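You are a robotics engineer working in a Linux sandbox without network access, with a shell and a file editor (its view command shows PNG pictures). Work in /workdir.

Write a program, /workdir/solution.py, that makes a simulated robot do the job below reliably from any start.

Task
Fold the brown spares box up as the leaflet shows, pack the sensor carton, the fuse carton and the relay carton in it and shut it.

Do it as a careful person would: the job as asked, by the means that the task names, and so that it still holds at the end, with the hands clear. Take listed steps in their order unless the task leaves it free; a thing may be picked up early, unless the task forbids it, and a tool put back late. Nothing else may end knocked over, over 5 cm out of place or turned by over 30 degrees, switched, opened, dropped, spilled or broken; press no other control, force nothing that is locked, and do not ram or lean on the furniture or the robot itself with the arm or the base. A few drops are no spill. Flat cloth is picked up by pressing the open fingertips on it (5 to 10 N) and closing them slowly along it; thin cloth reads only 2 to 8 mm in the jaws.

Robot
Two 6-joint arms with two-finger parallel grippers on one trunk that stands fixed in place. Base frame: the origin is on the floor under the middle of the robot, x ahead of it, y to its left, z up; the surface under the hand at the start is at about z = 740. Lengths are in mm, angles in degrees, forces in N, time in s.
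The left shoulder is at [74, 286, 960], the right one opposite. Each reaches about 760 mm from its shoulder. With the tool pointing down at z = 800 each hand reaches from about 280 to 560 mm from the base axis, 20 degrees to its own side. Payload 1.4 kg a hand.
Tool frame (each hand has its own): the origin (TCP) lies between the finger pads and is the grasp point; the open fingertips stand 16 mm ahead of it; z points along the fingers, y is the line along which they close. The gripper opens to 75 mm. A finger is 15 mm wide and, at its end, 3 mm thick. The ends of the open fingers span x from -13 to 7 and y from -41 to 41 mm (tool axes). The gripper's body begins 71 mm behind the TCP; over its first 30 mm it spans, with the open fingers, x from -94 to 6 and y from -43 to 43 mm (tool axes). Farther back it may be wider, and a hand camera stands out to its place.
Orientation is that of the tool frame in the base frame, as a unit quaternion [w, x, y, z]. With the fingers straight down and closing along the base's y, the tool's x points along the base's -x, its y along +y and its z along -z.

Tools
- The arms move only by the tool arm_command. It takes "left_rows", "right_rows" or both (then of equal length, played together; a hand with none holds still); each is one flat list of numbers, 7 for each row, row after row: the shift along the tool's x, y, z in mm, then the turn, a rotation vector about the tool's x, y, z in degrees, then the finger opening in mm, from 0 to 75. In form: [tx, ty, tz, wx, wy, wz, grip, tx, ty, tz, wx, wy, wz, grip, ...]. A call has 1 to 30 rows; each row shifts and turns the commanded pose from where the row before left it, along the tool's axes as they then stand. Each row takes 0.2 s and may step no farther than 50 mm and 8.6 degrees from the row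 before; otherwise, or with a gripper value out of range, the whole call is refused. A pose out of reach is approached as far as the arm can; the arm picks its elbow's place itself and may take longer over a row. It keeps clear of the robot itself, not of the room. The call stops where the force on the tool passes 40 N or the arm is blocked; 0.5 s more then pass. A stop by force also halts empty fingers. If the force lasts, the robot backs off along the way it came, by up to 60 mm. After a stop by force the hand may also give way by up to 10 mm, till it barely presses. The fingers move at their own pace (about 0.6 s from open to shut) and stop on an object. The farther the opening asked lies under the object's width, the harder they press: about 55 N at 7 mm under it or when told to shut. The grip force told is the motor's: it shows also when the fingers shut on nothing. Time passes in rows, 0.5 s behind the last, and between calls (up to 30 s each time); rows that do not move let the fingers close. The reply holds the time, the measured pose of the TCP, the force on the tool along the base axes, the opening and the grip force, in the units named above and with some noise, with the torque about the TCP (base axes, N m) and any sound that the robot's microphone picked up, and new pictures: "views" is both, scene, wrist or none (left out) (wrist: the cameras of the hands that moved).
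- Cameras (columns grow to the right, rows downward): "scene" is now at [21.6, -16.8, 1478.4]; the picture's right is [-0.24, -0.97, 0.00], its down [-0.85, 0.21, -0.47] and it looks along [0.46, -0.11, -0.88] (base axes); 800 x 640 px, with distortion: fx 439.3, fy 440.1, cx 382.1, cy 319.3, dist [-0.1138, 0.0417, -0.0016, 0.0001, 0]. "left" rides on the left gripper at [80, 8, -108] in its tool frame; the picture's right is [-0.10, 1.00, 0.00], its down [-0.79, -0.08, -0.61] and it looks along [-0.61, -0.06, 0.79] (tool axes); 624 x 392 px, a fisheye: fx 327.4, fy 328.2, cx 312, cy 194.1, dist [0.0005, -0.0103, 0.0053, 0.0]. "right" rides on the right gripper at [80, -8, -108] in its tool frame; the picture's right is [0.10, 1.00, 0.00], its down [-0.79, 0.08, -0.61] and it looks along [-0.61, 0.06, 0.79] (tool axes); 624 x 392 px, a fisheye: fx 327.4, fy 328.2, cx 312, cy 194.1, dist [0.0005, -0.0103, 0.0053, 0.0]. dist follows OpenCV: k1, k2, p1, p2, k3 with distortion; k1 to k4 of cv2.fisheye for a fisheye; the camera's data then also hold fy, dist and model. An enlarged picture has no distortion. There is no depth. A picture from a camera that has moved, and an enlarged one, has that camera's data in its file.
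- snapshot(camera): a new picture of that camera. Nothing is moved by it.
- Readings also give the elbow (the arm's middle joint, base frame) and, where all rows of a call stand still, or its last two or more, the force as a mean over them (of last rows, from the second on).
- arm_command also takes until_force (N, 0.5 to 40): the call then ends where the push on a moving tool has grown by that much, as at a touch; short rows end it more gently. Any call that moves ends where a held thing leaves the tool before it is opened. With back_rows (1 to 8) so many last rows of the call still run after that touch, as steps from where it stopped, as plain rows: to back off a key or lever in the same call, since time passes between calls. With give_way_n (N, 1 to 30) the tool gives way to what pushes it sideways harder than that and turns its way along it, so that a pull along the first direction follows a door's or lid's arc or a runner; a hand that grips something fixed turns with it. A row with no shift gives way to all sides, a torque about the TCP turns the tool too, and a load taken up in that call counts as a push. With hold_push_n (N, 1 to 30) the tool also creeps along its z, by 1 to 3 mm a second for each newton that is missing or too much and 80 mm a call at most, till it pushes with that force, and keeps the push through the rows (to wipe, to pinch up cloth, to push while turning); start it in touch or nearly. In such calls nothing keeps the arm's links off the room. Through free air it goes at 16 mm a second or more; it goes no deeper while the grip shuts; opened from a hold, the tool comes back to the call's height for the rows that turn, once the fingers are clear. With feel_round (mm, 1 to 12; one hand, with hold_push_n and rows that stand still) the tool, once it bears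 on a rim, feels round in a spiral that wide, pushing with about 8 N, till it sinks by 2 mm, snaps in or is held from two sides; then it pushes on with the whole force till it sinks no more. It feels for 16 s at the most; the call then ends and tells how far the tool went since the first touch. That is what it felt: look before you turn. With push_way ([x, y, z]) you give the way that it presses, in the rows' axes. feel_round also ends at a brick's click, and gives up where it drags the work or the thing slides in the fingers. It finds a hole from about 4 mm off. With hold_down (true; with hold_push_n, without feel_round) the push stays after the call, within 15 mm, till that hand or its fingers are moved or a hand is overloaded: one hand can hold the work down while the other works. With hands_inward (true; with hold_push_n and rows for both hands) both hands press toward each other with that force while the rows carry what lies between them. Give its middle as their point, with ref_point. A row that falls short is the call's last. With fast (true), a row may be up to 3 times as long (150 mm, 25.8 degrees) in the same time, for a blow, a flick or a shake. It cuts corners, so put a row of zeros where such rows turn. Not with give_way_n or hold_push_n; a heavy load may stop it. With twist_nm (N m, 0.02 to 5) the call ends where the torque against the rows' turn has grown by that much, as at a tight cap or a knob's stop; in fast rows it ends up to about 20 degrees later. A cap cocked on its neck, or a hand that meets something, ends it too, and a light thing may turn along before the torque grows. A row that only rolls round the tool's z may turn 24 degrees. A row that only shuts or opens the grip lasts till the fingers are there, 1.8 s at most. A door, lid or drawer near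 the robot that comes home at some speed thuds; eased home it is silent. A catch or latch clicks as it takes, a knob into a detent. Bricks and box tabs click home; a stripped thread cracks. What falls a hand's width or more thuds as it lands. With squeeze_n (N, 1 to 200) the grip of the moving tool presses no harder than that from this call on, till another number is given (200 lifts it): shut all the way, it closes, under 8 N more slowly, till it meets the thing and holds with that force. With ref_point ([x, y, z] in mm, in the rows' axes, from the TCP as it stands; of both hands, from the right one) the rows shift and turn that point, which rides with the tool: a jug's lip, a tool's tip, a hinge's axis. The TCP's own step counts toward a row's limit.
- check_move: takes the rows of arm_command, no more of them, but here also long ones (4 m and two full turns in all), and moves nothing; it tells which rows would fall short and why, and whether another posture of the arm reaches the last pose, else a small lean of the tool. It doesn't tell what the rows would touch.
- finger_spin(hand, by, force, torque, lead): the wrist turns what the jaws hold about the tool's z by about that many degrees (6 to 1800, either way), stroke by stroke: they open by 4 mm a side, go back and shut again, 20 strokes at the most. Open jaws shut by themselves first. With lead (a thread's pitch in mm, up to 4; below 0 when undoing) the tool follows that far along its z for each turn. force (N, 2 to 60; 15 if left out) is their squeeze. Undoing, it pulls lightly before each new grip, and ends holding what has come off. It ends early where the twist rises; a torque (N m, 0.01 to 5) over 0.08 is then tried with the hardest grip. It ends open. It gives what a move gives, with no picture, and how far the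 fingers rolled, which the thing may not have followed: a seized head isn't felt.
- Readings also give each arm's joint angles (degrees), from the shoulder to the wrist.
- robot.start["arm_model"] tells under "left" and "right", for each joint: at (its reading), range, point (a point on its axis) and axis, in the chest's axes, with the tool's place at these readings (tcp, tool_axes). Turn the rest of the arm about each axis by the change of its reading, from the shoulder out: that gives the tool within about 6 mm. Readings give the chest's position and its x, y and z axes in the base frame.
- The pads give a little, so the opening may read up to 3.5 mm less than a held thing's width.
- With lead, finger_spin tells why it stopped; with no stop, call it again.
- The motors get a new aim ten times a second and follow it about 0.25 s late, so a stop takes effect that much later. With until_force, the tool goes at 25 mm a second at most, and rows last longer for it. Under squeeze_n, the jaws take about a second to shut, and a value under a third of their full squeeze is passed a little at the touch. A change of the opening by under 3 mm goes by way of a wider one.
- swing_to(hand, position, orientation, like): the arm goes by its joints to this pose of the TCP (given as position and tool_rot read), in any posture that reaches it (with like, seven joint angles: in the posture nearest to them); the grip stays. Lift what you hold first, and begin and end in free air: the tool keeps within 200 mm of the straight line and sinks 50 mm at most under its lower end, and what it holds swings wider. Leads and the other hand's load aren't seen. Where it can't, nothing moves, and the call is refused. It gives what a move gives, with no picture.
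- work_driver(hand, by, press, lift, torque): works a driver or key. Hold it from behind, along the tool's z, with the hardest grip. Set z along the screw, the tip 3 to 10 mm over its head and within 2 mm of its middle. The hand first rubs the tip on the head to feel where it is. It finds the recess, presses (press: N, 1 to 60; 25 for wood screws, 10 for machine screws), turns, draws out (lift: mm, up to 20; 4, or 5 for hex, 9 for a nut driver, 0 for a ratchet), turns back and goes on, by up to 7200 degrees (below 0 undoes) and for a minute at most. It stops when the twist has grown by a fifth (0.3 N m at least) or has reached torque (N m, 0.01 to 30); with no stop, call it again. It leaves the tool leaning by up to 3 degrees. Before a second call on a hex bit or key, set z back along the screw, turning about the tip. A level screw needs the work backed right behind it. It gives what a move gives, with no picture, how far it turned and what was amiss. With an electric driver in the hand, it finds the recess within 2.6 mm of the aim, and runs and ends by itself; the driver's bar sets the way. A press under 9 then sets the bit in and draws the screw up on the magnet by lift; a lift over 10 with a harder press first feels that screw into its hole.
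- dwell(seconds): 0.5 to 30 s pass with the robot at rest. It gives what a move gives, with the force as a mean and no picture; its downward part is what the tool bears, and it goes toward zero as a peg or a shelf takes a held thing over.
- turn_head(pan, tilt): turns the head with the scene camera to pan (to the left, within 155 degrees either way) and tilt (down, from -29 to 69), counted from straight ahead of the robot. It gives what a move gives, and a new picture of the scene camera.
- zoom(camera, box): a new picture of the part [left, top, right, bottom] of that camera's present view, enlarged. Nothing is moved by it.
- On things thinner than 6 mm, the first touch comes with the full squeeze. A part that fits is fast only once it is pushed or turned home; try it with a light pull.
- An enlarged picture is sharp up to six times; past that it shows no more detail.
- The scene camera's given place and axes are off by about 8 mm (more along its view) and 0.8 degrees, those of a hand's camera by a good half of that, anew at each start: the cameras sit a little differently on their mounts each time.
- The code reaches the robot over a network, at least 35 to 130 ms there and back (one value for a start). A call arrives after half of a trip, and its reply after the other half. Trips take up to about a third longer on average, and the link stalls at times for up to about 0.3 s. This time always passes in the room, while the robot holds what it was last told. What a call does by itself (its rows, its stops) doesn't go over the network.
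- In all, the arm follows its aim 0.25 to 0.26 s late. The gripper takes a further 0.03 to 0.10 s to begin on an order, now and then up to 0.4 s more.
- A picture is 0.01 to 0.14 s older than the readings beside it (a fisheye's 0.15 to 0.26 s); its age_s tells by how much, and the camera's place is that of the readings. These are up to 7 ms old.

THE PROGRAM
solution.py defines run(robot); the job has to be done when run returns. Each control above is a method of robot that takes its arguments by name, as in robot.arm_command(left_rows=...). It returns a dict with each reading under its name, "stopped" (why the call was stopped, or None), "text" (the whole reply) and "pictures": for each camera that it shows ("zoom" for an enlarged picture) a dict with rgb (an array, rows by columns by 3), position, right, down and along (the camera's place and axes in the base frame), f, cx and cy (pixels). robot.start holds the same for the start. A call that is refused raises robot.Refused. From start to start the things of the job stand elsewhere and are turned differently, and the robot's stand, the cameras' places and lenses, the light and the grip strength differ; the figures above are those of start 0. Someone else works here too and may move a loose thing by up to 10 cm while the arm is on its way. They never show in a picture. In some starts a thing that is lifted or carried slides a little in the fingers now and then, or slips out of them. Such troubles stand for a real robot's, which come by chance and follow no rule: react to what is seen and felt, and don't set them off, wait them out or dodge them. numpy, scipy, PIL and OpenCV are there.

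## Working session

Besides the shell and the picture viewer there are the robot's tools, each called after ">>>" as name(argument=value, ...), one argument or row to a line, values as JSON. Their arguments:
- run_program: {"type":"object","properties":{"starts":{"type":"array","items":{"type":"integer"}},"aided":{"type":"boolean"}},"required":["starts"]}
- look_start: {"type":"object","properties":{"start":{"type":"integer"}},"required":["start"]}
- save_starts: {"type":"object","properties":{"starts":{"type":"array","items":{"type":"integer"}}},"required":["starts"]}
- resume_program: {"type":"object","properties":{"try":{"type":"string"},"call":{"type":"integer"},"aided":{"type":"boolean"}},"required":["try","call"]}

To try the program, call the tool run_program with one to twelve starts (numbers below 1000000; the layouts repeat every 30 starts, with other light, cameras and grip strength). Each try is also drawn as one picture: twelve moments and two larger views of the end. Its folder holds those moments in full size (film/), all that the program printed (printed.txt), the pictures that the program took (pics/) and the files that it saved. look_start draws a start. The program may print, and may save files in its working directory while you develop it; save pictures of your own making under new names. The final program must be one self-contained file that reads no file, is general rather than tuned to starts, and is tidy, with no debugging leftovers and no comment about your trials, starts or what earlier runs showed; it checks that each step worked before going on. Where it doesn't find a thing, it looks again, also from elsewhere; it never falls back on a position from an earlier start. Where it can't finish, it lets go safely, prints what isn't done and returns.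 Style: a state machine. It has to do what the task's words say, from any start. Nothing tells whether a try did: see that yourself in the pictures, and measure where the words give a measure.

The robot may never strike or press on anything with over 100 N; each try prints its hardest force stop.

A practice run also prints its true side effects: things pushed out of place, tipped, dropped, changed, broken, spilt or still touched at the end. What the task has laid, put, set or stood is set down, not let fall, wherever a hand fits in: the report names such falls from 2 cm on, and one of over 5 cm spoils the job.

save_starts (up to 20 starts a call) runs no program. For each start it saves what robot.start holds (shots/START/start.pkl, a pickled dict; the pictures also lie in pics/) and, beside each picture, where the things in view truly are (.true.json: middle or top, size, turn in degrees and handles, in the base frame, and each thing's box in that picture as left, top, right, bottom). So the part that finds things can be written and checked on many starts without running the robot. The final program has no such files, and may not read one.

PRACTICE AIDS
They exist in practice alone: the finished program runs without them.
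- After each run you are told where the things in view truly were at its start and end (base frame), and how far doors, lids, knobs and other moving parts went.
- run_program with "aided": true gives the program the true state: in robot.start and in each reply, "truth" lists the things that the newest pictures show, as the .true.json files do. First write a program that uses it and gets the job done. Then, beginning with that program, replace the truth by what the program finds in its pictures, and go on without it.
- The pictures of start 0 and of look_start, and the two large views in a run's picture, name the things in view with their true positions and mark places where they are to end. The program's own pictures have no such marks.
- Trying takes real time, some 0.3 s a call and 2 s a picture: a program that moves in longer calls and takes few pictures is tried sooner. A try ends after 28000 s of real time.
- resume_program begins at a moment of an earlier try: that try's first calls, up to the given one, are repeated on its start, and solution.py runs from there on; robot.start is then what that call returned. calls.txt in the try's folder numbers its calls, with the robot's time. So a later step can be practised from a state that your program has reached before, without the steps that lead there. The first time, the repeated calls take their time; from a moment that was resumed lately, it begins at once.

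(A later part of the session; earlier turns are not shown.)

>>> run_program(
  starts=[160,161,162,163,164,165,166,167,168,169],
)

```text
start 160: the program ran to its end; ended at 823 s after 264 calls; force stops 1, the hardest at 40 N; side effects: none; picture: runs/110_start160/film.png
truly, at the start (base frame, mm): brown spares box middle [468.0, -1.0, 741.0], turned 99.0 degrees; sensor carton middle [363.0, 292.0, 752.0], turned -50.0 degrees; brown spares box inside top [467.0, -1.0, 743.0], turned 99.0 degrees; fuse carton middle [691.0, -123.0, 750.0], turned 164.0 degrees; relay carton middle [591.0, -241.0, 753.0], turned 159.0 degrees; brown spares box right back ear middle [360.0, 103.0, 741.0], turned to 0.0 degrees (shut 90.0, open 0.0); brown spares box right lid wing middle [274.0, 79.0, 741.0], turned to 0.0 degrees (shut 90.0, open 0.0); brown spares box left lid wing middle [310.0, -140.0, 741.0], turned to 0.0 degrees (shut 90.0, open 0.0); brown spares box left back ear middle [399.0, -135.0, 741.0], turned to 0.0 degrees (shut 90.0, open 0.0); brown spares box right side middle [449.0, 118.0, 741.0], turned to 0.0 degrees (shut 90.0, open 0.0); brown spares box left side middle [488.0, -120.0, 741.0], turned to 0.0 degrees (shut 90.0, open 0.0); brown spares box lid middle [294.0, -30.0, 741.0], turned to -0.0 degrees (shut 90.0, open 0.0); brown spares box back wall middle [379.0, -16.0, 741.0], turned to -0.0 degrees (shut 90.0, open 0.0); brown spares box lid flap middle [214.0, -43.0, 741.0], turned to -0.0 degrees (shut 90.0, open 0.0); brown spares box right front ear middle [539.0, 132.0, 741.0], turned to 0.0 degrees (shut 90.0, open 0.0); brown spares box left front ear middle [578.0, -105.0, 741.0], turned to 0.0 degrees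 (shut 90.0, open 0.0)
truly, at the end (base frame, mm): brown spares box middle [393.0, -11.0, 741.0], turned -177.0 degrees; sensor carton middle [454.0, -10.0, 755.0], turned -176.0 degrees; brown spares box inside top [393.0, -13.0, 743.0], turned -177.0 degrees; fuse carton middle [392.0, -12.0, 753.0], turned 3.0 degrees; brown spares box wall top middle [389.0, 57.0, 780.0], turned to 84.6 degrees (shut 90.0, open 0.0); brown spares box front wall middle [389.0, 60.0, 761.0], turned to 89.2 degrees (shut 90.0, open 0.0); brown spares box back wall middle [397.0, -84.0, 761.0], turned to 86.8 degrees (shut 90.0, open 0.0); brown spares box inner wall middle [390.0, 53.0, 762.0], turned to 94.2 degrees (shut 90.0, open 0.0); brown spares box lid flap middle [390.0, 49.0, 763.0], turned to 85.2 degrees (shut 90.0, open 0.0); brown spares box right back ear middle [317.0, -84.0, 761.0], turned to 89.5 degrees (shut 90.0, open 0.0); brown spares box right front ear middle [311.0, 53.0, 761.0], turned to 89.5 degrees (shut 90.0, open 0.0); brown spares box left front ear middle [467.0, 62.0, 761.0], turned to 89.5 degrees (shut 90.0, open 0.0); brown spares box left back ear middle [477.0, -75.0, 761.0], turned to 89.5 degrees (shut 90.0, open 0.0); brown spares box lid middle [394.0, -18.0, 778.0], turned to 94.1 degrees (shut 90.0, open 0.0); brown spares box right lid wing middle [299.0, -22.0, 764.0], turned to 98.5 degrees (shut 90.0, open 0.0); brown spares box right side middle [292.0, -17.0, 761.0], turned to 89.2 degrees (shut 90.0, open 0.0)
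truly, parts that move: brown spares box right back ear turns from 90 (shut) to 0 (open) degrees: 0 at the start, -73 to 157.1 on the way, 89.5 at the end; brown spares box right lid wing turns from 90 (shut) to 0 (open) degrees: 0 at the start, 0 to 171.7 on the way, 98.5 at the end; brown spares box left lid wing turns from 90 (shut) to 0 (open) degrees: 0 at the start, 0 to 168 on the way, 96 at the end; brown spares box left back ear turns from 90 (shut) to 0 (open) degrees: 0 at the start, -73.2 to 164.4 on the way, 89.5 at the end; brown spares box right side turns from 90 (shut) to 0 (open) degrees: 0 at the start, -0.1 to 158.8 on the way, 89.2 at the end; brown spares box left side turns from 90 (shut) to 0 (open) degrees: 0 at the start, -0.1 to 158.9 on the way, 89.2 at the end; brown spares box lid turns from 90 (shut) to 0 (open) degrees: -0 at the start, -0.5 to 94.1 on the way, 94.1 at the end; brown spares box back wall turns from 90 (shut) to 0 (open) degrees: -0 at the start, -0.6 to 90.8 on the way, 86.8 at the end
The box is folded, packed and shut.

start 161: the program ran to its end; ended at 746 s after 235 calls; force stops 0; side effects: none; picture: runs/110_start161/film.png
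truly, at the start (base frame, mm): brown spares box middle [390.0, 86.0, 741.0], turned -112.0 degrees; sensor carton middle [274.0, 386.0, 752.0], turned 165.0 degrees; brown spares box inside top [392.0, 86.0, 743.0], turned -112.0 degrees; fuse carton middle [317.0, -132.0, 750.0], turned -161.0 degrees; relay carton middle [444.0, -100.0, 753.0], turned -93.0 degrees; brown spares box left front ear middle [351.0, 233.0, 741.0], turned to -0.0 degrees (shut 90.0, open 0.0); brown spares box right side middle [345.0, -25.0, 741.0], turned to 0.0 degrees (shut 90.0, open 0.0); brown spares box front wall middle [306.0, 121.0, 741.0], turned to -0.0 degrees (shut 90.0, open 0.0); brown spares box wall top middle [286.0, 129.0, 741.0], turned to -0.0 degrees (shut 90.0, open 0.0); brown spares box left side middle [436.0, 198.0, 741.0], turned to 0.0 degrees (shut 90.0, open 0.0); brown spares box inner wall middle [265.0, 138.0, 741.0], turned to -0.0 degrees (shut 90.0, open 0.0); brown spares box right back ear middle [428.0, -59.0, 741.0], turned to 0.0 degrees (shut 90.0, open 0.0); brown spares box right front ear middle [260.0, 10.0, 741.0], turned to 0.0 degrees (shut 90.0, open 0.0); brown spares box left back ear middle [519.0, 164.0, 741.0], turned to 0.0 degrees (shut 90.0, open 0.0); brown spares box right lid wing middle [514.0, -84.0, 741.0], turned to 0.0 degrees (shut 90.0, open 0.0); brown spares box back wall middle [474.0, 52.0, 741.0], turned to -0.0 degrees (shut 90.0, open 0.0)
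truly, at the end (base frame, mm): brown spares box middle [390.0, -7.0, 741.0], turned -177.0 degrees; sensor carton middle [450.0, -6.0, 755.0], turned 3.0 degrees; brown spares box inside top [390.0, -9.0, 743.0], turned -177.0 degrees; fuse carton middle [392.0, -8.0, 753.0], turned 0.0 degrees; relay carton middle [333.0, -7.0, 756.0], turned -177.0 degrees; brown spares box wall top middle [386.0, 61.0, 780.0], turned to 84.8 degrees (shut 90.0, open 0.0); brown spares box front wall middle [386.0, 64.0, 761.0], turned to 89.2 degrees (shut 90.0, open 0.0); brown spares box back wall middle [393.0, -80.0, 761.0], turned to 86.8 degrees (shut 90.0, open 0.0); brown spares box inner wall middle [386.0, 57.0, 762.0], turned to 94.1 degrees (shut 90.0, open 0.0); brown spares box lid flap middle [387.0, 53.0, 762.0], turned to 85.1 degrees (shut 90.0, open 0.0); brown spares box right back ear middle [314.0, -80.0, 760.0], turned to 89.3 degrees (shut 90.0, open 0.0); brown spares box left back ear middle [473.0, -72.0, 761.0], turned to 89.4 degrees (shut 90.0, open 0.0); brown spares box lid middle [390.0, -15.0, 778.0], turned to 94.2 degrees (shut 90.0, open 0.0); brown spares box right lid wing middle [295.0, -17.0, 764.0], turned to 98.5 degrees (shut 90.0, open 0.0); brown spares box right side middle [289.0, -12.0, 761.0], turned to 91.4 degrees (shut 90.0, open 0.0); brown spares box left lid wing middle [485.0, -7.0, 764.0], turned to 96.4 degrees (shut 90.0, open 0.0)
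truly, parts that move: brown spares box left front ear turns from 90 (shut) to 0 (open) degrees: -0 at the start, -73.6 to 157 on the way, 89.6 at the end; brown spares box right side turns from 90 (shut) to 0 (open) degrees: 0 at the start, -0.2 to 159.3 on the way, 91.4 at the end; brown spares box front wall turns from 90 (shut) to 0 (open) degrees: -0 at the start, -0.1 to 90.9 on the way, 89.2 at the end; brown spares box wall top turns from 90 (shut) to 0 (open) degrees: -0 at the start, -0 to 97.8 on the way, 84.8 at the end; brown spares box left side turns from 90 (shut) to 0 (open) degrees: 0 at the start, 0 to 159 on the way, 89.1 at the end; brown spares box inner wall turns from 90 (shut) to 0 (open) degrees: -0 at the start, -0 to 109.1 on the way, 94.1 at the end; brown spares box right back ear turns from 90 (shut) to 0 (open) degrees: 0 at the start, -74.6 to 160.6 on the way, 89.3 at the end; brown spares box right front ear turns from 90 (shut) to 0 (open) degrees: 0 at the start, -74.7 to 152.7 on the way, 89.5 at the end
The box is folded, packed and shut.

start 162: the program ran to its end; ended at 759 s after 241 calls; force stops 2, the hardest at 40 N; side effects: none; picture: runs/110_start162/film.png
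truly, at the start (base frame, mm): brown spares box middle [470.0, 123.0, 741.0], turned -108.0 degrees; sensor carton middle [376.0, 368.0, 752.0], turned -40.0 degrees; brown spares box inside top [472.0, 122.0, 743.0], turned -108.0 degrees; fuse carton middle [466.0, -108.0, 750.0], turned 29.0 degrees; relay carton middle [610.0, -134.0, 753.0], turned -172.0 degrees; brown spares box left front ear middle [420.0, 266.0, 741.0], turned to 0.0 degrees (shut 90.0, open 0.0); brown spares box inner wall middle [342.0, 164.0, 741.0], turned to 0.0 degrees (shut 90.0, open 0.0); brown spares box wall top middle [363.0, 158.0, 741.0], turned to -0.0 degrees (shut 90.0, open 0.0); brown spares box front wall middle [384.0, 151.0, 741.0], turned to -0.0 degrees (shut 90.0, open 0.0); brown spares box left side middle [507.0, 238.0, 741.0], turned to 0.0 degrees (shut 90.0, open 0.0); brown spares box left back ear middle [593.0, 210.0, 741.0], turned to 0.0 degrees (shut 90.0, open 0.0); brown spares box right front ear middle [346.0, 37.0, 741.0], turned to 0.0 degrees (shut 90.0, open 0.0); brown spares box back wall middle [557.0, 95.0, 741.0], turned to -0.0 degrees (shut 90.0, open 0.0); brown spares box right side middle [433.0, 8.0, 741.0], turned to 0.0 degrees (shut 90.0, open 0.0); brown spares box left lid wing middle [675.0, 174.0, 741.0], turned to 0.0 degrees (shut 90.0, open 0.0); brown spares box right back ear middle [519.0, -19.0, 741.0], turned to 0.0 degrees (shut 90.0, open 0.0)
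truly, at the end (base frame, mm): brown spares box middle [383.0, -16.0, 741.0], turned -176.0 degrees; sensor carton middle [441.0, -14.0, 755.0], turned -176.0 degrees; brown spares box inside top [383.0, -17.0, 743.0], turned -176.0 degrees; brown spares box wall top middle [378.0, 53.0, 780.0], turned to 86.6 degrees (shut 90.0, open 0.0); brown spares box front wall middle [377.0, 56.0, 761.0], turned to 89.2 degrees (shut 90.0, open 0.0); brown spares box back wall middle [388.0, -88.0, 761.0], turned to 86.7 degrees (shut 90.0, open 0.0); brown spares box inner wall middle [378.0, 49.0, 761.0], turned to 92.3 degrees (shut 90.0, open 0.0); brown spares box lid flap middle [378.0, 44.0, 764.0], turned to 85.5 degrees (shut 90.0, open 0.0); brown spares box lid middle [383.0, -23.0, 779.0], turned to 93.7 degrees (shut 90.0, open 0.0); brown spares box right lid wing middle [288.0, -27.0, 765.0], turned to 97.7 degrees (shut 90.0, open 0.0); brown spares box right side middle [281.0, -23.0, 761.0], turned to 90.0 degrees (shut 90.0, open 0.0); brown spares box left lid wing middle [478.0, -13.0, 765.0], turned to 97.2 degrees (shut 90.0, open 0.0); brown spares box left side middle [484.0, -8.0, 761.0], turned to 89.8 degrees (shut 90.0, open 0.0)
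truly, parts that move: brown spares box left front ear turns from 90 (shut) to 0 (open) degrees: 0 at the start, -72.4 to 151.9 on the way, 89.5 at the end; brown spares box inner wall turns from 90 (shut) to 0 (open) degrees: 0 at the start, 0 to 109.6 on the way, 92.3 at the end; brown spares box wall top turns from 90 (shut) to 0 (open) degrees: -0 at the start, -0 to 90.2 on the way, 86.6 at the end; brown spares box front wall turns from 90 (shut) to 0 (open) degrees: -0 at the start, -0.1 to 91.1 on the way, 89.2 at the end; brown spares box left side turns from 90 (shut) to 0 (open) degrees: 0 at the start, 0 to 158.7 on the way, 89.8 at the end; brown spares box left back ear turns from 90 (shut) to 0 (open) degrees: 0 at the start, -72.3 to 162.8 on the way, 89.2 at the end; brown spares box right front ear turns from 90 (shut) to 0 (open) degrees: 0 at the start, -74.2 to 159.5 on the way, 89.5 at the end; brown spares box back wall turns from 90 (shut) to 0 (open) degrees: -0 at the start, -0.5 to 90.8 on the way, 86.7 at the end
The box is folded, packed and shut.

start 163: the program ran to its end; ended at 753 s after 238 calls; force stops 0; side effects: none; picture: runs/110_start163/film.png
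truly, at the start (base frame, mm): brown spares box middle [342.0, 37.0, 741.0], turned -112.0 degrees; sensor carton middle [415.0, 300.0, 752.0], turned -85.0 degrees; brown spares box inside top [343.0, 36.0, 743.0], turned -112.0 degrees; fuse carton middle [324.0, -243.0, 750.0], turned 96.0 degrees; relay carton middle [446.0, -262.0, 753.0], turned -41.0 degrees; brown spares box right side middle [297.0, -75.0, 741.0], turned to 0.0 degrees (shut 90.0, open 0.0); brown spares box right back ear middle [381.0, -108.0, 741.0], turned to 0.0 degrees (shut 90.0, open 0.0); brown spares box right front ear middle [212.0, -41.0, 741.0], turned to 0.0 degrees (shut 90.0, open 0.0); brown spares box right lid wing middle [466.0, -133.0, 741.0], turned to 0.0 degrees (shut 90.0, open 0.0); brown spares box back wall middle [426.0, 3.0, 741.0], turned to -0.0 degrees (shut 90.0, open 0.0); brown spares box front wall middle [257.0, 70.0, 741.0], turned to -0.0 degrees (shut 90.0, open 0.0); brown spares box wall top middle [236.0, 79.0, 741.0], turned to -0.0 degrees (shut 90.0, open 0.0); brown spares box inner wall middle [216.0, 87.0, 741.0], turned to 0.0 degrees (shut 90.0, open 0.0); brown spares box left front ear middle [301.0, 183.0, 741.0], turned to 0.0 degrees (shut 90.0, open 0.0); brown spares box lid middle [505.0, -28.0, 741.0], turned to 0.0 degrees (shut 90.0, open 0.0); brown spares box left side middle [386.0, 149.0, 741.0], turned to 0.0 degrees (shut 90.0, open 0.0)
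truly, at the end (base frame, mm): brown spares box middle [374.0, -3.0, 741.0], turned -178.0 degrees; sensor carton middle [434.0, -3.0, 755.0], turned -178.0 degrees; brown spares box inside top [374.0, -5.0, 743.0], turned -178.0 degrees; brown spares box wall top middle [372.0, 65.0, 780.0], turned to 86.0 degrees (shut 90.0, open 0.0); brown spares box front wall middle [372.0, 68.0, 761.0], turned to 89.2 degrees (shut 90.0, open 0.0); brown spares box back wall middle [376.0, -76.0, 761.0], turned to 86.9 degrees (shut 90.0, open 0.0); brown spares box inner wall middle [372.0, 61.0, 761.0], turned to 92.9 degrees (shut 90.0, open 0.0); brown spares box lid flap middle [372.0, 57.0, 759.0], turned to 84.0 degrees (shut 90.0, open 0.0); brown spares box right back ear middle [297.0, -74.0, 760.0], turned to 89.3 degrees (shut 90.0, open 0.0); brown spares box right front ear middle [294.0, 63.0, 760.0], turned to 89.5 degrees (shut 90.0, open 0.0); brown spares box left front ear middle [450.0, 67.0, 761.0], turned to 89.5 degrees (shut 90.0, open 0.0); brown spares box left back ear middle [456.0, -69.0, 761.0], turned to 89.2 degrees (shut 90.0, open 0.0); brown spares box lid middle [374.0, -10.0, 777.0], turned to 95.3 degrees (shut 90.0, open 0.0); brown spares box right lid wing middle [279.0, -11.0, 763.0], turned to 96.6 degrees (shut 90.0, open 0.0); brown spares box right side middle [273.0, -6.0, 761.0], turned to 91.1 degrees (shut 90.0, open 0.0); brown spares box left lid wing middle [469.0, -5.0, 763.0], turned to 98.2 degrees (shut 90.0, open 0.0)
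truly, parts that move: brown spares box right side turns from 90 (shut) to 0 (open) degrees: 0 at the start, -0.1 to 159 on the way, 91.1 at the end; brown spares box right back ear turns from 90 (shut) to 0 (open) degrees: 0 at the start, -73.7 to 155.1 on the way, 89.3 at the end; brown spares box right front ear turns from 90 (shut) to 0 (open) degrees: 0 at the start, -73.8 to 157.5 on the way, 89.5 at the end; brown spares box right lid wing turns from 90 (shut) to 0 (open) degrees: 0 at the start, 0 to 169.1 on the way, 96.6 at the end; brown spares box back wall turns from 90 (shut) to 0 (open) degrees: -0 at the start, -0.6 to 90.7 on the way, 86.9 at the end; brown spares box front wall turns from 90 (shut) to 0 (open) degrees: -0 at the start, -0.1 to 90.8 on the way, 89.2 at the end; brown spares box wall top turns from 90 (shut) to 0 (open) degrees: -0 at the start, -0 to 95.9 on the way, 86 at the end; brown spares box inner wall turns from 90 (shut) to 0 (open) degrees: 0 at the start, 0 to 109.6 on the way, 92.9 at the end
The box is folded, packed and shut.

start 164: the program ran to its end; ended at 798 s after 247 calls; force stops 0; side effects: none; picture: runs/110_start164/film.png
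truly, at the start (base frame, mm): brown spares box middle [446.0, -124.0, 741.0], turned -121.0 degrees; sensor carton middle [210.0, 111.0, 752.0], turned 157.0 degrees; brown spares box inside top [447.0, -125.0, 743.0], turned -121.0 degrees; fuse carton middle [212.0, -181.0, 750.0], turned -153.0 degrees; relay carton middle [322.0, -339.0, 753.0], turned -50.0 degrees; brown spares box inner wall middle [330.0, -55.0, 741.0], turned to 0.0 degrees (shut 90.0, open 0.0); brown spares box wall top middle [349.0, -66.0, 741.0], turned to -0.0 degrees (shut 90.0, open 0.0); brown spares box front wall middle [368.0, -78.0, 741.0], turned to -0.0 degrees (shut 90.0, open 0.0); brown spares box left front ear middle [429.0, 26.0, 741.0], turned to 0.0 degrees (shut 90.0, open 0.0); brown spares box right front ear middle [305.0, -180.0, 741.0], turned to 0.0 degrees (shut 90.0, open 0.0); brown spares box right side middle [384.0, -228.0, 741.0], turned to 0.0 degrees (shut 90.0, open 0.0); brown spares box left side middle [508.0, -21.0, 741.0], turned to 0.0 degrees (shut 90.0, open 0.0); brown spares box right back ear middle [461.0, -274.0, 741.0], turned to 0.0 degrees (shut 90.0, open 0.0); brown spares box back wall middle [524.0, -171.0, 741.0], turned to -0.0 degrees (shut 90.0, open 0.0); brown spares box left back ear middle [585.0, -67.0, 741.0], turned to 0.0 degrees (shut 90.0, open 0.0); brown spares box right lid wing middle [542.0, -311.0, 741.0], turned to 0.0 degrees (shut 90.0, open 0.0)
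truly, at the end (base frame, mm): brown spares box middle [387.0, -16.0, 741.0], turned -178.0 degrees; sensor carton middle [446.0, -19.0, 755.0], turned 1.0 degrees; brown spares box inside top [387.0, -18.0, 743.0], turned -178.0 degrees; relay carton middle [328.0, -15.0, 756.0], turned -179.0 degrees; brown spares box wall top middle [385.0, 52.0, 780.0], turned to 85.3 degrees (shut 90.0, open 0.0); brown spares box front wall middle [385.0, 55.0, 761.0], turned to 89.2 degrees (shut 90.0, open 0.0); brown spares box back wall middle [389.0, -89.0, 761.0], turned to 86.8 degrees (shut 90.0, open 0.0); brown spares box inner wall middle [385.0, 48.0, 761.0], turned to 93.6 degrees (shut 90.0, open 0.0); brown spares box lid flap middle [385.0, 44.0, 763.0], turned to 85.5 degrees (shut 90.0, open 0.0); brown spares box right back ear middle [310.0, -87.0, 760.0], turned to 89.3 degrees (shut 90.0, open 0.0); brown spares box left front ear middle [463.0, 54.0, 761.0], turned to 89.5 degrees (shut 90.0, open 0.0); brown spares box left back ear middle [469.0, -82.0, 761.0], turned to 89.3 degrees (shut 90.0, open 0.0); brown spares box lid middle [387.0, -23.0, 779.0], turned to 93.7 degrees (shut 90.0, open 0.0); brown spares box right lid wing middle [292.0, -24.0, 765.0], turned to 98.0 degrees (shut 90.0, open 0.0); brown spares box right side middle [286.0, -19.0, 761.0], turned to 91.5 degrees (shut 90.0, open 0.0); brown spares box left lid wing middle [482.0, -18.0, 765.0], turned to 97.5 degrees (shut 90.0, open 0.0)
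truly, parts that move: brown spares box inner wall turns from 90 (shut) to 0 (open) degrees: 0 at the start, 0 to 109.1 on the way, 93.6 at the end; brown spares box wall top turns from 90 (shut) to 0 (open) degrees: -0 at the start, -0 to 97.7 on the way, 85.3 at the end; brown spares box front wall turns from 90 (shut) to 0 (open) degrees: -0 at the start, -0 to 90.9 on the way, 89.2 at the end; brown spares box left front ear turns from 90 (shut) to 0 (open) degrees: 0 at the start, -75.9 to 163 on the way, 89.5 at the end; brown spares box right front ear turns from 90 (shut) to 0 (open) degrees: 0 at the start, -75 to 158.1 on the way, 89.5 at the end; brown spares box right side turns from 90 (shut) to 0 (open) degrees: 0 at the start, -0.4 to 159.4 on the way, 91.5 at the end; brown spares box left side turns from 90 (shut) to 0 (open) degrees: 0 at the start, -0.1 to 159.7 on the way, 89 at the end; brown spares box right back ear turns from 90 (shut) to 0 (open) degrees: 0 at the start, -75 to 158 on the way, 89.3 at the end
Trouble while making room for the work: the sensor carton is not under the hand
The box is folded, packed and shut.

start 165: the program ran to its end; ended at 608 s after 192 calls; force stops 0; side effects: none; picture: runs/110_start165/film.png
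truly, at the start (base frame, mm): brown spares box middle [402.0, -108.0, 741.0], turned -97.0 degrees; sensor carton middle [477.0, 306.0, 752.0], turned 137.0 degrees; brown spares box inside top [403.0, -108.0, 743.0], turned -97.0 degrees; fuse carton middle [332.0, -350.0, 750.0], turned 82.0 degrees; relay carton middle [401.0, -439.0, 753.0], turned 15.0 degrees; brown spares box left front ear middle [325.0, 23.0, 741.0], turned to 0.0 degrees (shut 90.0, open 0.0); brown spares box inner wall middle [268.0, -91.0, 741.0], turned to 0.0 degrees (shut 90.0, open 0.0); brown spares box wall top middle [289.0, -94.0, 741.0], turned to -0.0 degrees (shut 90.0, open 0.0); brown spares box left side middle [416.0, 12.0, 741.0], turned to 0.0 degrees (shut 90.0, open 0.0); brown spares box front wall middle [312.0, -97.0, 741.0], turned to -0.0 degrees (shut 90.0, open 0.0); brown spares box right front ear middle [296.0, -216.0, 741.0], turned to 0.0 degrees (shut 90.0, open 0.0); brown spares box right side middle [387.0, -227.0, 741.0], turned to 0.0 degrees (shut 90.0, open 0.0); brown spares box right back ear middle [477.0, -238.0, 741.0], turned to 0.0 degrees (shut 90.0, open 0.0); brown spares box left back ear middle [506.0, 1.0, 741.0], turned to 0.0 degrees (shut 90.0, open 0.0); brown spares box back wall middle [492.0, -118.0, 741.0], turned to -0.0 degrees (shut 90.0, open 0.0); brown spares box right lid wing middle [566.0, -239.0, 741.0], turned to 0.0 degrees (shut 90.0, open 0.0)
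truly, at the end (base frame, mm): brown spares box middle [415.0, -83.0, 742.0], turned -91.0 degrees; sensor carton middle [369.0, 322.0, 752.0], turned 88.0 degrees; brown spares box inside top [417.0, -83.0, 743.0], turned -91.0 degrees; fuse carton middle [520.0, -405.0, 750.0], turned 89.0 degrees; relay carton middle [401.0, -439.0, 753.0], turned 15.0 degrees; brown spares box right side middle [414.0, -184.0, 761.0], turned to 92.4 degrees (shut 90.0, open 0.0); brown spares box left side middle [417.0, 17.0, 761.0], turned to 92.2 degrees (shut 90.0, open 0.0); brown spares box left front ear middle [348.0, -5.0, 759.0], turned to 88.2 degrees (shut 90.0, open 0.0); brown spares box right front ear middle [346.0, -159.0, 759.0], turned to 89.5 degrees (shut 90.0, open 0.0); brown spares box right back ear middle [485.0, -164.0, 759.0], turned to 83.5 degrees (shut 90.0, open 0.0); brown spares box left back ear middle [485.0, -6.0, 759.0], turned to 91.0 degrees (shut 90.0, open 0.0); brown spares box inner wall middle [340.0, -82.0, 782.0], turned to 61.0 degrees (shut 90.0, open 0.0); brown spares box wall top middle [321.0, -82.0, 775.0], turned to 53.8 degrees (shut 90.0, open 0.0); brown spares box front wall middle [332.0, -82.0, 757.0], turned to 51.4 degrees (shut 90.0, open 0.0); brown spares box right lid wing middle [592.0, -198.0, 742.0], turned to 1.0 degrees (shut 90.0, open 0.0); brown spares box left lid wing middle [596.0, 24.0, 742.0], turned to 1.3 degrees (shut 90.0, open 0.0)
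truly, parts that move: brown spares box left front ear turns from 90 (shut) to 0 (open) degrees: 0 at the start, -73.1 to 158.1 on the way, 88.2 at the end; brown spares box inner wall turns from 90 (shut) to 0 (open) degrees: 0 at the start, 0 to 109.2 on the way, 61 at the end; brown spares box wall top turns from 90 (shut) to 0 (open) degrees: -0 at the start, -0 to 98.1 on the way, 53.8 at the end; brown spares box left side turns from 90 (shut) to 0 (open) degrees: 0 at the start, -0.1 to 158.9 on the way, 92.2 at the end; brown spares box front wall turns from 90 (shut) to 0 (open) degrees: -0 at the start, -0 to 90.6 on the way, 51.4 at the end; brown spares box right front ear turns from 90 (shut) to 0 (open) degrees: 0 at the start, -74.2 to 164 on the way, 89.5 at the end; brown spares box right side turns from 90 (shut) to 0 (open) degrees: 0 at the start, -0.1 to 159.2 on the way, 92.4 at the end; brown spares box right back ear turns from 90 (shut) to 0 (open) degrees: 0 at the start, -74.1 to 155 on the way, 83.5 at the end
Trouble while raising the front wall and rolling it over the ears: the inner wall is caught on the ears
Trouble while raising the front wall and rolling it over the ears: the inner wall is caught on the ears
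Trouble while raising the front wall and rolling it over the ears: the inner wall is caught on the ears
Trouble while raising the front wall and rolling it over the ears: the inner wall is caught on the ears
Not done: raising the front wall and rolling it over the ears; locking the tabs; creasing the back wall; folding the lid's wings; folding the lid's flap; raising the back wall and the lid; packing the cartons; shutting the lid

start 166: the program ran to its end; ended at 767 s after 241 calls; force stops 1, the hardest at 40 N; side effects: none; picture: runs/110_start166/film.png
truly, at the start (base frame, mm): brown spares box middle [475.0, 15.0, 741.0], turned -121.0 degrees; sensor carton middle [606.0, 254.0, 752.0], turned 37.0 degrees; brown spares box inside top [477.0, 14.0, 743.0], turned -121.0 degrees; fuse carton middle [461.0, -290.0, 750.0], turned 14.0 degrees; relay carton middle [567.0, -298.0, 753.0], turned -83.0 degrees; brown spares box left front ear middle [459.0, 165.0, 741.0], turned to 0.0 degrees (shut 90.0, open 0.0); brown spares box inner wall middle [360.0, 84.0, 741.0], turned to 0.0 degrees (shut 90.0, open 0.0)
truly, at the end (base frame, mm): brown spares box middle [387.0, -20.0, 741.0], turned -178.0 degrees; sensor carton middle [444.0, -20.0, 755.0], turned 3.0 degrees; brown spares box inside top [387.0, -21.0, 743.0], turned -178.0 degrees; relay carton middle [327.0, -19.0, 756.0], turned -179.0 degrees; brown spares box wall top middle [385.0, 49.0, 780.0], turned to 84.0 degrees (shut 90.0, open 0.0); brown spares box front wall middle [385.0, 52.0, 761.0], turned to 89.2 degrees (shut 90.0, open 0.0); brown spares box back wall middle [390.0, -92.0, 761.0], turned to 86.8 degrees (shut 90.0, open 0.0); brown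 spares box inner wall middle [385.0, 45.0, 762.0], turned to 94.9 degrees (shut 90.0, open 0.0); brown spares box lid flap middle [385.0, 41.0, 763.0], turned to 85.5 degrees (shut 90.0, open 0.0); brown spares box right back ear middle [310.0, -91.0, 761.0], turned to 89.4 degrees (shut 90.0, open 0.0); brown spares box right front ear middle [307.0, 46.0, 761.0], turned to 89.5 degrees (shut 90.0, open 0.0); brown spares box left front ear middle [463.0, 52.0, 761.0], turned to 89.5 degrees (shut 90.0, open 0.0); brown spares box left back ear middle [470.0, -85.0, 761.0], turned to 89.4 degrees (shut 90.0, open 0.0); brown spares box lid middle [388.0, -27.0, 779.0], turned to 93.8 degrees (shut 90.0, open 0.0); brown spares box right lid wing middle [293.0, -28.0, 765.0], turned to 99.3 degrees (shut 90.0, open 0.0); brown spares box right side middle [286.0, -23.0, 761.0], turned to 89.0 degrees (shut 90.0, open 0.0)
truly, parts that move: brown spares box left front ear turns from 90 (shut) to 0 (open) degrees: 0 at the start, -73.1 to 154 on the way, 89.5 at the end; brown spares box inner wall turns from 90 (shut) to 0 (open) degrees: 0 at the start, 0 to 109.3 on the way, 94.9 at the end; brown spares box wall top turns from 90 (shut) to 0 (open) degrees: -0 at the start, -0 to 98.4 on the way, 84 at the end; brown spares box right side turns from 90 (shut) to 0 (open) degrees: 0 at the start, -0.1 to 158.5 on the way, 89 at the end; brown spares box right front ear turns from 90 (shut) to 0 (open) degrees: 0 at the start, -71.8 to 161 on the way, 89.5 at the end; brown spares box front wall turns from 90 (shut) to 0 (open) degrees: -0 at the start, -0.1 to 91 on the way, 89.2 at the end; brown spares box right back ear turns from 90 (shut) to 0 (open) degrees: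 0 at the start, -71.7 to 156.1 on the way, 89.4 at the end; brown spares box right lid wing turns from 90 (shut) to 0 (open) degrees: 0 at the start, 0 to 172 on the way, 99.3 at the end
The box is folded, packed and shut.

start 167: the program ran to its end; ended at 713 s after 227 calls; force stops 0; side effects: none; picture: runs/110_start167/film.png
truly, at the start (base frame, mm): brown spares box middle [494.0, 83.0, 741.0], turned -149.0 degrees; sensor carton middle [460.0, 322.0, 752.0], turned -95.0 degrees; brown spares box inside top [495.0, 81.0, 743.0], turned -149.0 degrees; fuse carton middle [363.0, -401.0, 750.0], turned 89.0 degrees; relay carton middle [370.0, -315.0, 753.0], turned -111.0 degrees; brown spares box right back ear middle [438.0, -57.0, 741.0], turned to 0.0 degrees (shut 90.0, open 0.0); brown spares box right side middle [391.0, 20.0, 741.0], turned to 0.0 degrees (shut 90.0, open 0.0); brown spares box right lid wing middle [492.0, -128.0, 741.0], turned to 0.0 degrees (shut 90.0, open 0.0); brown spares box right front ear middle [343.0, 98.0, 741.0], turned to 0.0 degrees (shut 90.0, open 0.0); brown spares box back wall middle [541.0, 5.0, 741.0], turned to -0.0 degrees (shut 90.0, open 0.0); brown spares box lid middle [586.0, -68.0, 741.0], turned to 0.0 degrees (shut 90.0, open 0.0); brown spares box front wall middle [446.0, 160.0, 741.0], turned to -0.0 degrees (shut 90.0, open 0.0); brown spares box lid flap middle [628.0, -137.0, 741.0], turned to 0.0 degrees (shut 90.0, open 0.0); brown spares box inner wall middle [423.0, 198.0, 741.0], turned to 0.0 degrees (shut 90.0, open 0.0); brown spares box wall top middle [435.0, 179.0, 741.0], turned to -0.0 degrees (shut 90.0, open 0.0); brown spares box left front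 ear middle [549.0, 224.0, 741.0], turned to 0.0 degrees (shut 90.0, open 0.0)
truly, at the end (base frame, mm): brown spares box middle [384.0, -17.0, 741.0], turned -175.0 degrees; sensor carton middle [442.0, -13.0, 755.0], turned -176.0 degrees; brown spares box inside top [385.0, -19.0, 743.0], turned -175.0 degrees; brown spares box wall top middle [378.0, 51.0, 780.0], turned to 83.9 degrees (shut 90.0, open 0.0); brown spares box back wall middle [391.0, -90.0, 761.0], turned to 86.8 degrees (shut 90.0, open 0.0); brown spares box front wall middle [378.0, 54.0, 761.0], turned to 89.2 degrees (shut 90.0, open 0.0); brown spares box inner wall middle [379.0, 47.0, 762.0], turned to 94.9 degrees (shut 90.0, open 0.0); brown spares box lid flap middle [379.0, 43.0, 763.0], turned to 85.3 degrees (shut 90.0, open 0.0); brown spares box right back ear middle [311.0, -93.0, 760.0], turned to 89.3 degrees (shut 90.0, open 0.0); brown spares box right front ear middle [301.0, 44.0, 760.0], turned to 89.5 degrees (shut 90.0, open 0.0); brown spares box lid middle [385.0, -24.0, 779.0], turned to 94.0 degrees (shut 90.0, open 0.0); brown spares box left back ear middle [470.0, -79.0, 761.0], turned to 89.4 degrees (shut 90.0, open 0.0); brown spares box right lid wing middle [291.0, -30.0, 765.0], turned to 99.7 degrees (shut 90.0, open 0.0); brown spares box right side middle [283.0, -26.0, 761.0], turned to 90.1 degrees (shut 90.0, open 0.0); brown spares box left lid wing middle [480.0, -14.0, 764.0], turned to 94.3 degrees (shut 90.0, open 0.0); brown spares box left side middle [486.0, -9.0, 761.0], turned to 89.1 degrees (shut 90.0, open 0.0)
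truly, parts that move: brown spares box right back ear turns from 90 (shut) to 0 (open) degrees: 0 at the start, -76 to 153.9 on the way, 89.3 at the end; brown spares box right side turns from 90 (shut) to 0 (open) degrees: 0 at the start, -0.1 to 159.7 on the way, 90.1 at the end; brown spares box right lid wing turns from 90 (shut) to 0 (open) degrees: 0 at the start, 0 to 172 on the way, 99.7 at the end; brown spares box right front ear turns from 90 (shut) to 0 (open) degrees: 0 at the start, -76 to 157.3 on the way, 89.5 at the end; brown spares box back wall turns from 90 (shut) to 0 (open) degrees: -0 at the start, -0.6 to 90.8 on the way, 86.8 at the end; brown spares box lid turns from 90 (shut) to 0 (open) degrees: 0 at the start, -0.5 to 94 on the way, 94 at the end; brown spares box front wall turns from 90 (shut) to 0 (open) degrees: -0 at the start, -0.1 to 90.9 on the way, 89.2 at the end; brown spares box lid flap turns from 90 (shut) to 0 (open) degrees: 0 at the start, 0 to 122.2 on the way, 85.3 at the end
The box is folded, packed and shut.

start 168: the program ran to its end; ended at 752 s after 233 calls; force stops 0; side effects: none; picture: runs/110_start168/film.png
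truly, at the start (base frame, mm): brown spares box middle [342.0, 58.0, 741.0], turned -103.0 degrees; sensor carton middle [393.0, 324.0, 752.0], turned -164.0 degrees; brown spares box inside top [344.0, 58.0, 743.0], turned -103.0 degrees; fuse carton middle [347.0, -202.0, 750.0], turned 0.0 degrees; relay carton middle [465.0, -166.0, 753.0], turned -155.0 degrees; brown spares box left side middle [368.0, 176.0, 741.0], turned to 0.0 degrees (shut 90.0, open 0.0); brown spares box left front ear middle [279.0, 196.0, 741.0], turned to 0.0 degrees (shut 90.0, open 0.0); brown spares box left back ear middle [456.0, 156.0, 741.0], turned to 0.0 degrees (shut 90.0, open 0.0); brown spares box front wall middle [253.0, 78.0, 741.0], turned to -0.0 degrees (shut 90.0, open 0.0); brown spares box back wall middle [431.0, 38.0, 741.0], turned to -0.0 degrees (shut 90.0, open 0.0); brown spares box wall top middle [232.0, 83.0, 741.0], turned to -0.0 degrees (shut 90.0, open 0.0); brown spares box right side middle [316.0, -60.0, 741.0], turned to 0.0 degrees (shut 90.0, open 0.0); brown spares box inner wall middle [210.0, 88.0, 741.0], turned to 0.0 degrees (shut 90.0, open 0.0); brown spares box right back ear middle [403.0, -79.0, 741.0], turned to 0.0 degrees (shut 90.0, open 0.0); brown spares box left lid wing middle [541.0, 127.0, 741.0], turned to 0.0 degrees (shut 90.0, open 0.0); brown spares box right front ear middle [226.0, -39.0, 741.0], turned to 0.0 degrees (shut 90.0, open 0.0)
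truly, at the end (base frame, mm): brown spares box middle [387.0, -9.0, 741.0], turned -177.0 degrees; sensor carton middle [441.0, -8.0, 755.0], turned -177.0 degrees; brown spares box inside top [387.0, -11.0, 743.0], turned -177.0 degrees; brown spares box wall top middle [383.0, 60.0, 780.0], turned to 84.8 degrees (shut 90.0, open 0.0); brown spares box front wall middle [383.0, 63.0, 761.0], turned to 89.2 degrees (shut 90.0, open 0.0); brown spares box inner wall middle [384.0, 56.0, 762.0], turned to 94.1 degrees (shut 90.0, open 0.0); brown spares box back wall middle [390.0, -81.0, 761.0], turned to 86.8 degrees (shut 90.0, open 0.0); brown spares box lid flap middle [384.0, 51.0, 763.0], turned to 85.5 degrees (shut 90.0, open 0.0); brown spares box right back ear middle [311.0, -81.0, 760.0], turned to 89.3 degrees (shut 90.0, open 0.0); brown spares box left front ear middle [462.0, 63.0, 761.0], turned to 89.5 degrees (shut 90.0, open 0.0); brown spares box left back ear middle [470.0, -74.0, 761.0], turned to 89.2 degrees (shut 90.0, open 0.0); brown spares box lid middle [387.0, -16.0, 779.0], turned to 93.8 degrees (shut 90.0, open 0.0); brown spares box right lid wing middle [292.0, -18.0, 765.0], turned to 98.3 degrees (shut 90.0, open 0.0); brown spares box right side middle [286.0, -14.0, 761.0], turned to 91.6 degrees (shut 90.0, open 0.0); brown spares box left lid wing middle [481.0, -9.0, 765.0], turned to 98.8 degrees (shut 90.0, open 0.0); brown spares box left side middle [488.0, -4.0, 761.0], turned to 89.0 degrees (shut 90.0, open 0.0)
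truly, parts that move: brown spares box left side turns from 90 (shut) to 0 (open) degrees: 0 at the start, -0.1 to 159.7 on the way, 89 at the end; brown spares box left front ear turns from 90 (shut) to 0 (open) degrees: 0 at the start, -76 to 157 on the way, 89.5 at the end; brown spares box left back ear turns from 90 (shut) to 0 (open) degrees: 0 at the start, -76 to 153.8 on the way, 89.2 at the end; brown spares box front wall turns from 90 (shut) to 0 (open) degrees: -0 at the start, -0.1 to 91 on the way, 89.2 at the end; brown spares box back wall turns from 90 (shut) to 0 (open) degrees: -0 at the start, -0.6 to 90.7 on the way, 86.8 at the end; brown spares box wall top turns from 90 (shut) to 0 (open) degrees: -0 at the start, -0 to 98.1 on the way, 84.8 at the end; brown spares box right side turns from 90 (shut) to 0 (open) degrees: 0 at the start, -0.1 to 158.2 on the way, 91.6 at the end; brown spares box inner wall turns from 90 (shut) to 0 (open) degrees: 0 at the start, 0 to 109.2 on the way, 94.1 at the end
The box is folded, packed and shut.

start 169: the program ran to its end; ended at 775 s after 242 calls; force stops 0; side effects: none; picture: runs/110_start169/film.png
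truly, at the start (base frame, mm): brown spares box middle [454.0, 45.0, 741.0], turned -31.0 degrees; sensor carton middle [431.0, 356.0, 752.0], turned 45.0 degrees; brown spares box inside top [455.0, 47.0, 743.0], turned -31.0 degrees; fuse carton middle [653.0, -144.0, 750.0], turned -12.0 degrees; relay carton middle [626.0, -285.0, 753.0], turned 134.0 degrees; brown spares box left back ear middle [397.0, 184.0, 741.0], turned to 0.0 degrees (shut 90.0, open 0.0); brown spares box left side middle [350.0, 107.0, 741.0], turned to 0.0 degrees (shut 90.0, open 0.0); brown spares box left lid wing middle [450.0, 256.0, 741.0], turned to 0.0 degrees (shut 90.0, open 0.0); brown spares box left front ear middle [304.0, 28.0, 741.0], turned to 0.0 degrees (shut 90.0, open 0.0); brown spares box back wall middle [501.0, 123.0, 741.0], turned to -0.0 degrees (shut 90.0, open 0.0); brown spares box lid middle [544.0, 197.0, 741.0], turned to 0.0 degrees (shut 90.0, open 0.0); brown spares box front wall middle [408.0, -33.0, 741.0], turned to -0.0 degrees (shut 90.0, open 0.0); brown spares box wall top middle [396.0, -52.0, 741.0], turned to -0.0 degrees (shut 90.0, open 0.0); brown spares box inner wall middle [385.0, -71.0, 741.0], turned to 0.0 degrees (shut 90.0, open 0.0); brown spares box lid flap middle [586.0, 267.0, 741.0], turned to 0.0 degrees (shut 90.0, open 0.0); brown spares box right back ear middle [604.0, 61.0, 741.0], turned to 0.0 degrees (shut 90.0, open 0.0)
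truly, at the end (base frame, mm): brown spares box middle [381.0, -7.0, 741.0], turned -178.0 degrees; sensor carton middle [438.0, -10.0, 755.0], turned 1.0 degrees; brown spares box inside top [381.0, -8.0, 743.0], turned -178.0 degrees; fuse carton middle [383.0, -10.0, 753.0], turned 178.0 degrees; relay carton middle [322.0, -14.0, 756.0], turned 1.0 degrees; brown spares box wall top middle [379.0, 62.0, 780.0], turned to 84.9 degrees (shut 90.0, open 0.0); brown spares box front wall middle [379.0, 65.0, 761.0], turned to 89.2 degrees (shut 90.0, open 0.0); brown spares box inner wall middle [379.0, 58.0, 762.0], turned to 94.0 degrees (shut 90.0, open 0.0); brown spares box back wall middle [383.0, -79.0, 761.0], turned to 86.8 degrees (shut 90.0, open 0.0); brown spares box lid flap middle [379.0, 54.0, 761.0], turned to 84.7 degrees (shut 90.0, open 0.0); brown spares box right back ear middle [303.0, -77.0, 760.0], turned to 89.3 degrees (shut 90.0, open 0.0); brown spares box lid middle [381.0, -14.0, 778.0], turned to 94.7 degrees (shut 90.0, open 0.0); brown spares box right lid wing middle [286.0, -14.0, 764.0], turned to 98.8 degrees (shut 90.0, open 0.0); brown spares box right side middle [280.0, -10.0, 761.0], turned to 91.2 degrees (shut 90.0, open 0.0); brown spares box left lid wing middle [476.0, -9.0, 764.0], turned to 98.8 degrees (shut 90.0, open 0.0); brown spares box left side middle [482.0, -4.0, 761.0], turned to 90.7 degrees (shut 90.0, open 0.0)
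truly, parts that move: brown spares box left back ear turns from 90 (shut) to 0 (open) degrees: 0 at the start, -76 to 154.9 on the way, 89.3 at the end; brown spares box left side turns from 90 (shut) to 0 (open) degrees: 0 at the start, -0.1 to 159.7 on the way, 90.7 at the end; brown spares box left lid wing turns from 90 (shut) to 0 (open) degrees: 0 at the start, 0 to 172 on the way, 98.8 at the end; brown spares box left front ear turns from 90 (shut) to 0 (open) degrees: 0 at the start, -76.1 to 160 on the way, 89.5 at the end; brown spares box back wall turns from 90 (shut) to 0 (open) degrees: -0 at the start, -0.6 to 90.7 on the way, 86.8 at the end; brown spares box lid turns from 90 (shut) to 0 (open) degrees: 0 at the start, -0.6 to 94.7 on the way, 94.7 at the end; brown spares box front wall turns from 90 (shut) to 0 (open) degrees: -0 at the start, -0.1 to 90.8 on the way, 89.2 at the end; brown spares box wall top turns from 90 (shut) to 0 (open) degrees: -0 at the start, -0 to 98.2 on the way, 84.9 at the end
The box is folded, packed and shut.
```

```bash
cd /workdir && md5sum solution.py && ls runs/110_start165 && cat runs/110_start165/printed.txt && ls runs/110_start165/pics | head -80 && wc -l runs/110_start165/calls.txt
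```

```text
da216affe438253eb10a2e9a50040ba7  solution.py
calls.txt
film
film.png
pics
printed.txt
solution.py
Trouble while raising the front wall and rolling it over the ears: the inner wall is caught on the ears
Trouble while raising the front wall and rolling it over the ears: the inner wall is caught on the ears
Trouble while raising the front wall and rolling it over the ears: the inner wall is caught on the ears
Trouble while raising the front wall and rolling it over the ears: the inner wall is caught on the ears
Not done: raising the front wall and rolling it over the ears; locking the tabs; creasing the back wall; folding the lid's wings; folding the lid's flap; raising the back wall and the lid; packing the cartons; shutting the lid
000_left.json
000_left.png
000_right.json
000_right.png
000_scene.json
000_scene.png
002_scene.json
002_scene.png
004_left.json
004_left.png
004_right.json
004_right.png
006_scene.json
006_scene.png
008_left.json
008_left.png
008_right.json
008_right.png
010_scene.json
010_scene.png
011_right.json
011_right.png
013_right.json
013_right.png
022_scene.json
022_scene.png
024_left.json
024_left.png
024_right.json
024_right.png
026_scene.json
026_scene.png
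028_left.json
028_left.png
028_right.json
028_right.png
030_scene.json
030_scene.png
031_left.json
031_left.png
033_left.json
033_left.png
041_scene.json
041_scene.png
043_left.json
043_left.png
043_right.json
043_right.png
045_scene.json
045_scene.png
047_left.json
047_left.png
047_right.json
047_right.png
049_scene.json
049_scene.png
056_zoom.json
056_zoom.png
057_left.json
057_left.png
057_right.json
057_right.png
058_left.json
058_left.png
058_right.json
058_right.png
061_zoom.json
061_zoom.png
067_zoom.json
067_zoom.png
071_zoom.json
071_zoom.png
076_zoom.json
076_zoom.png
080_zoom.json
080_zoom.png
084_zoom.json
084_zoom.png
087_zoom.json
087_zoom.png
192 runs/110_start165/calls.txt
```

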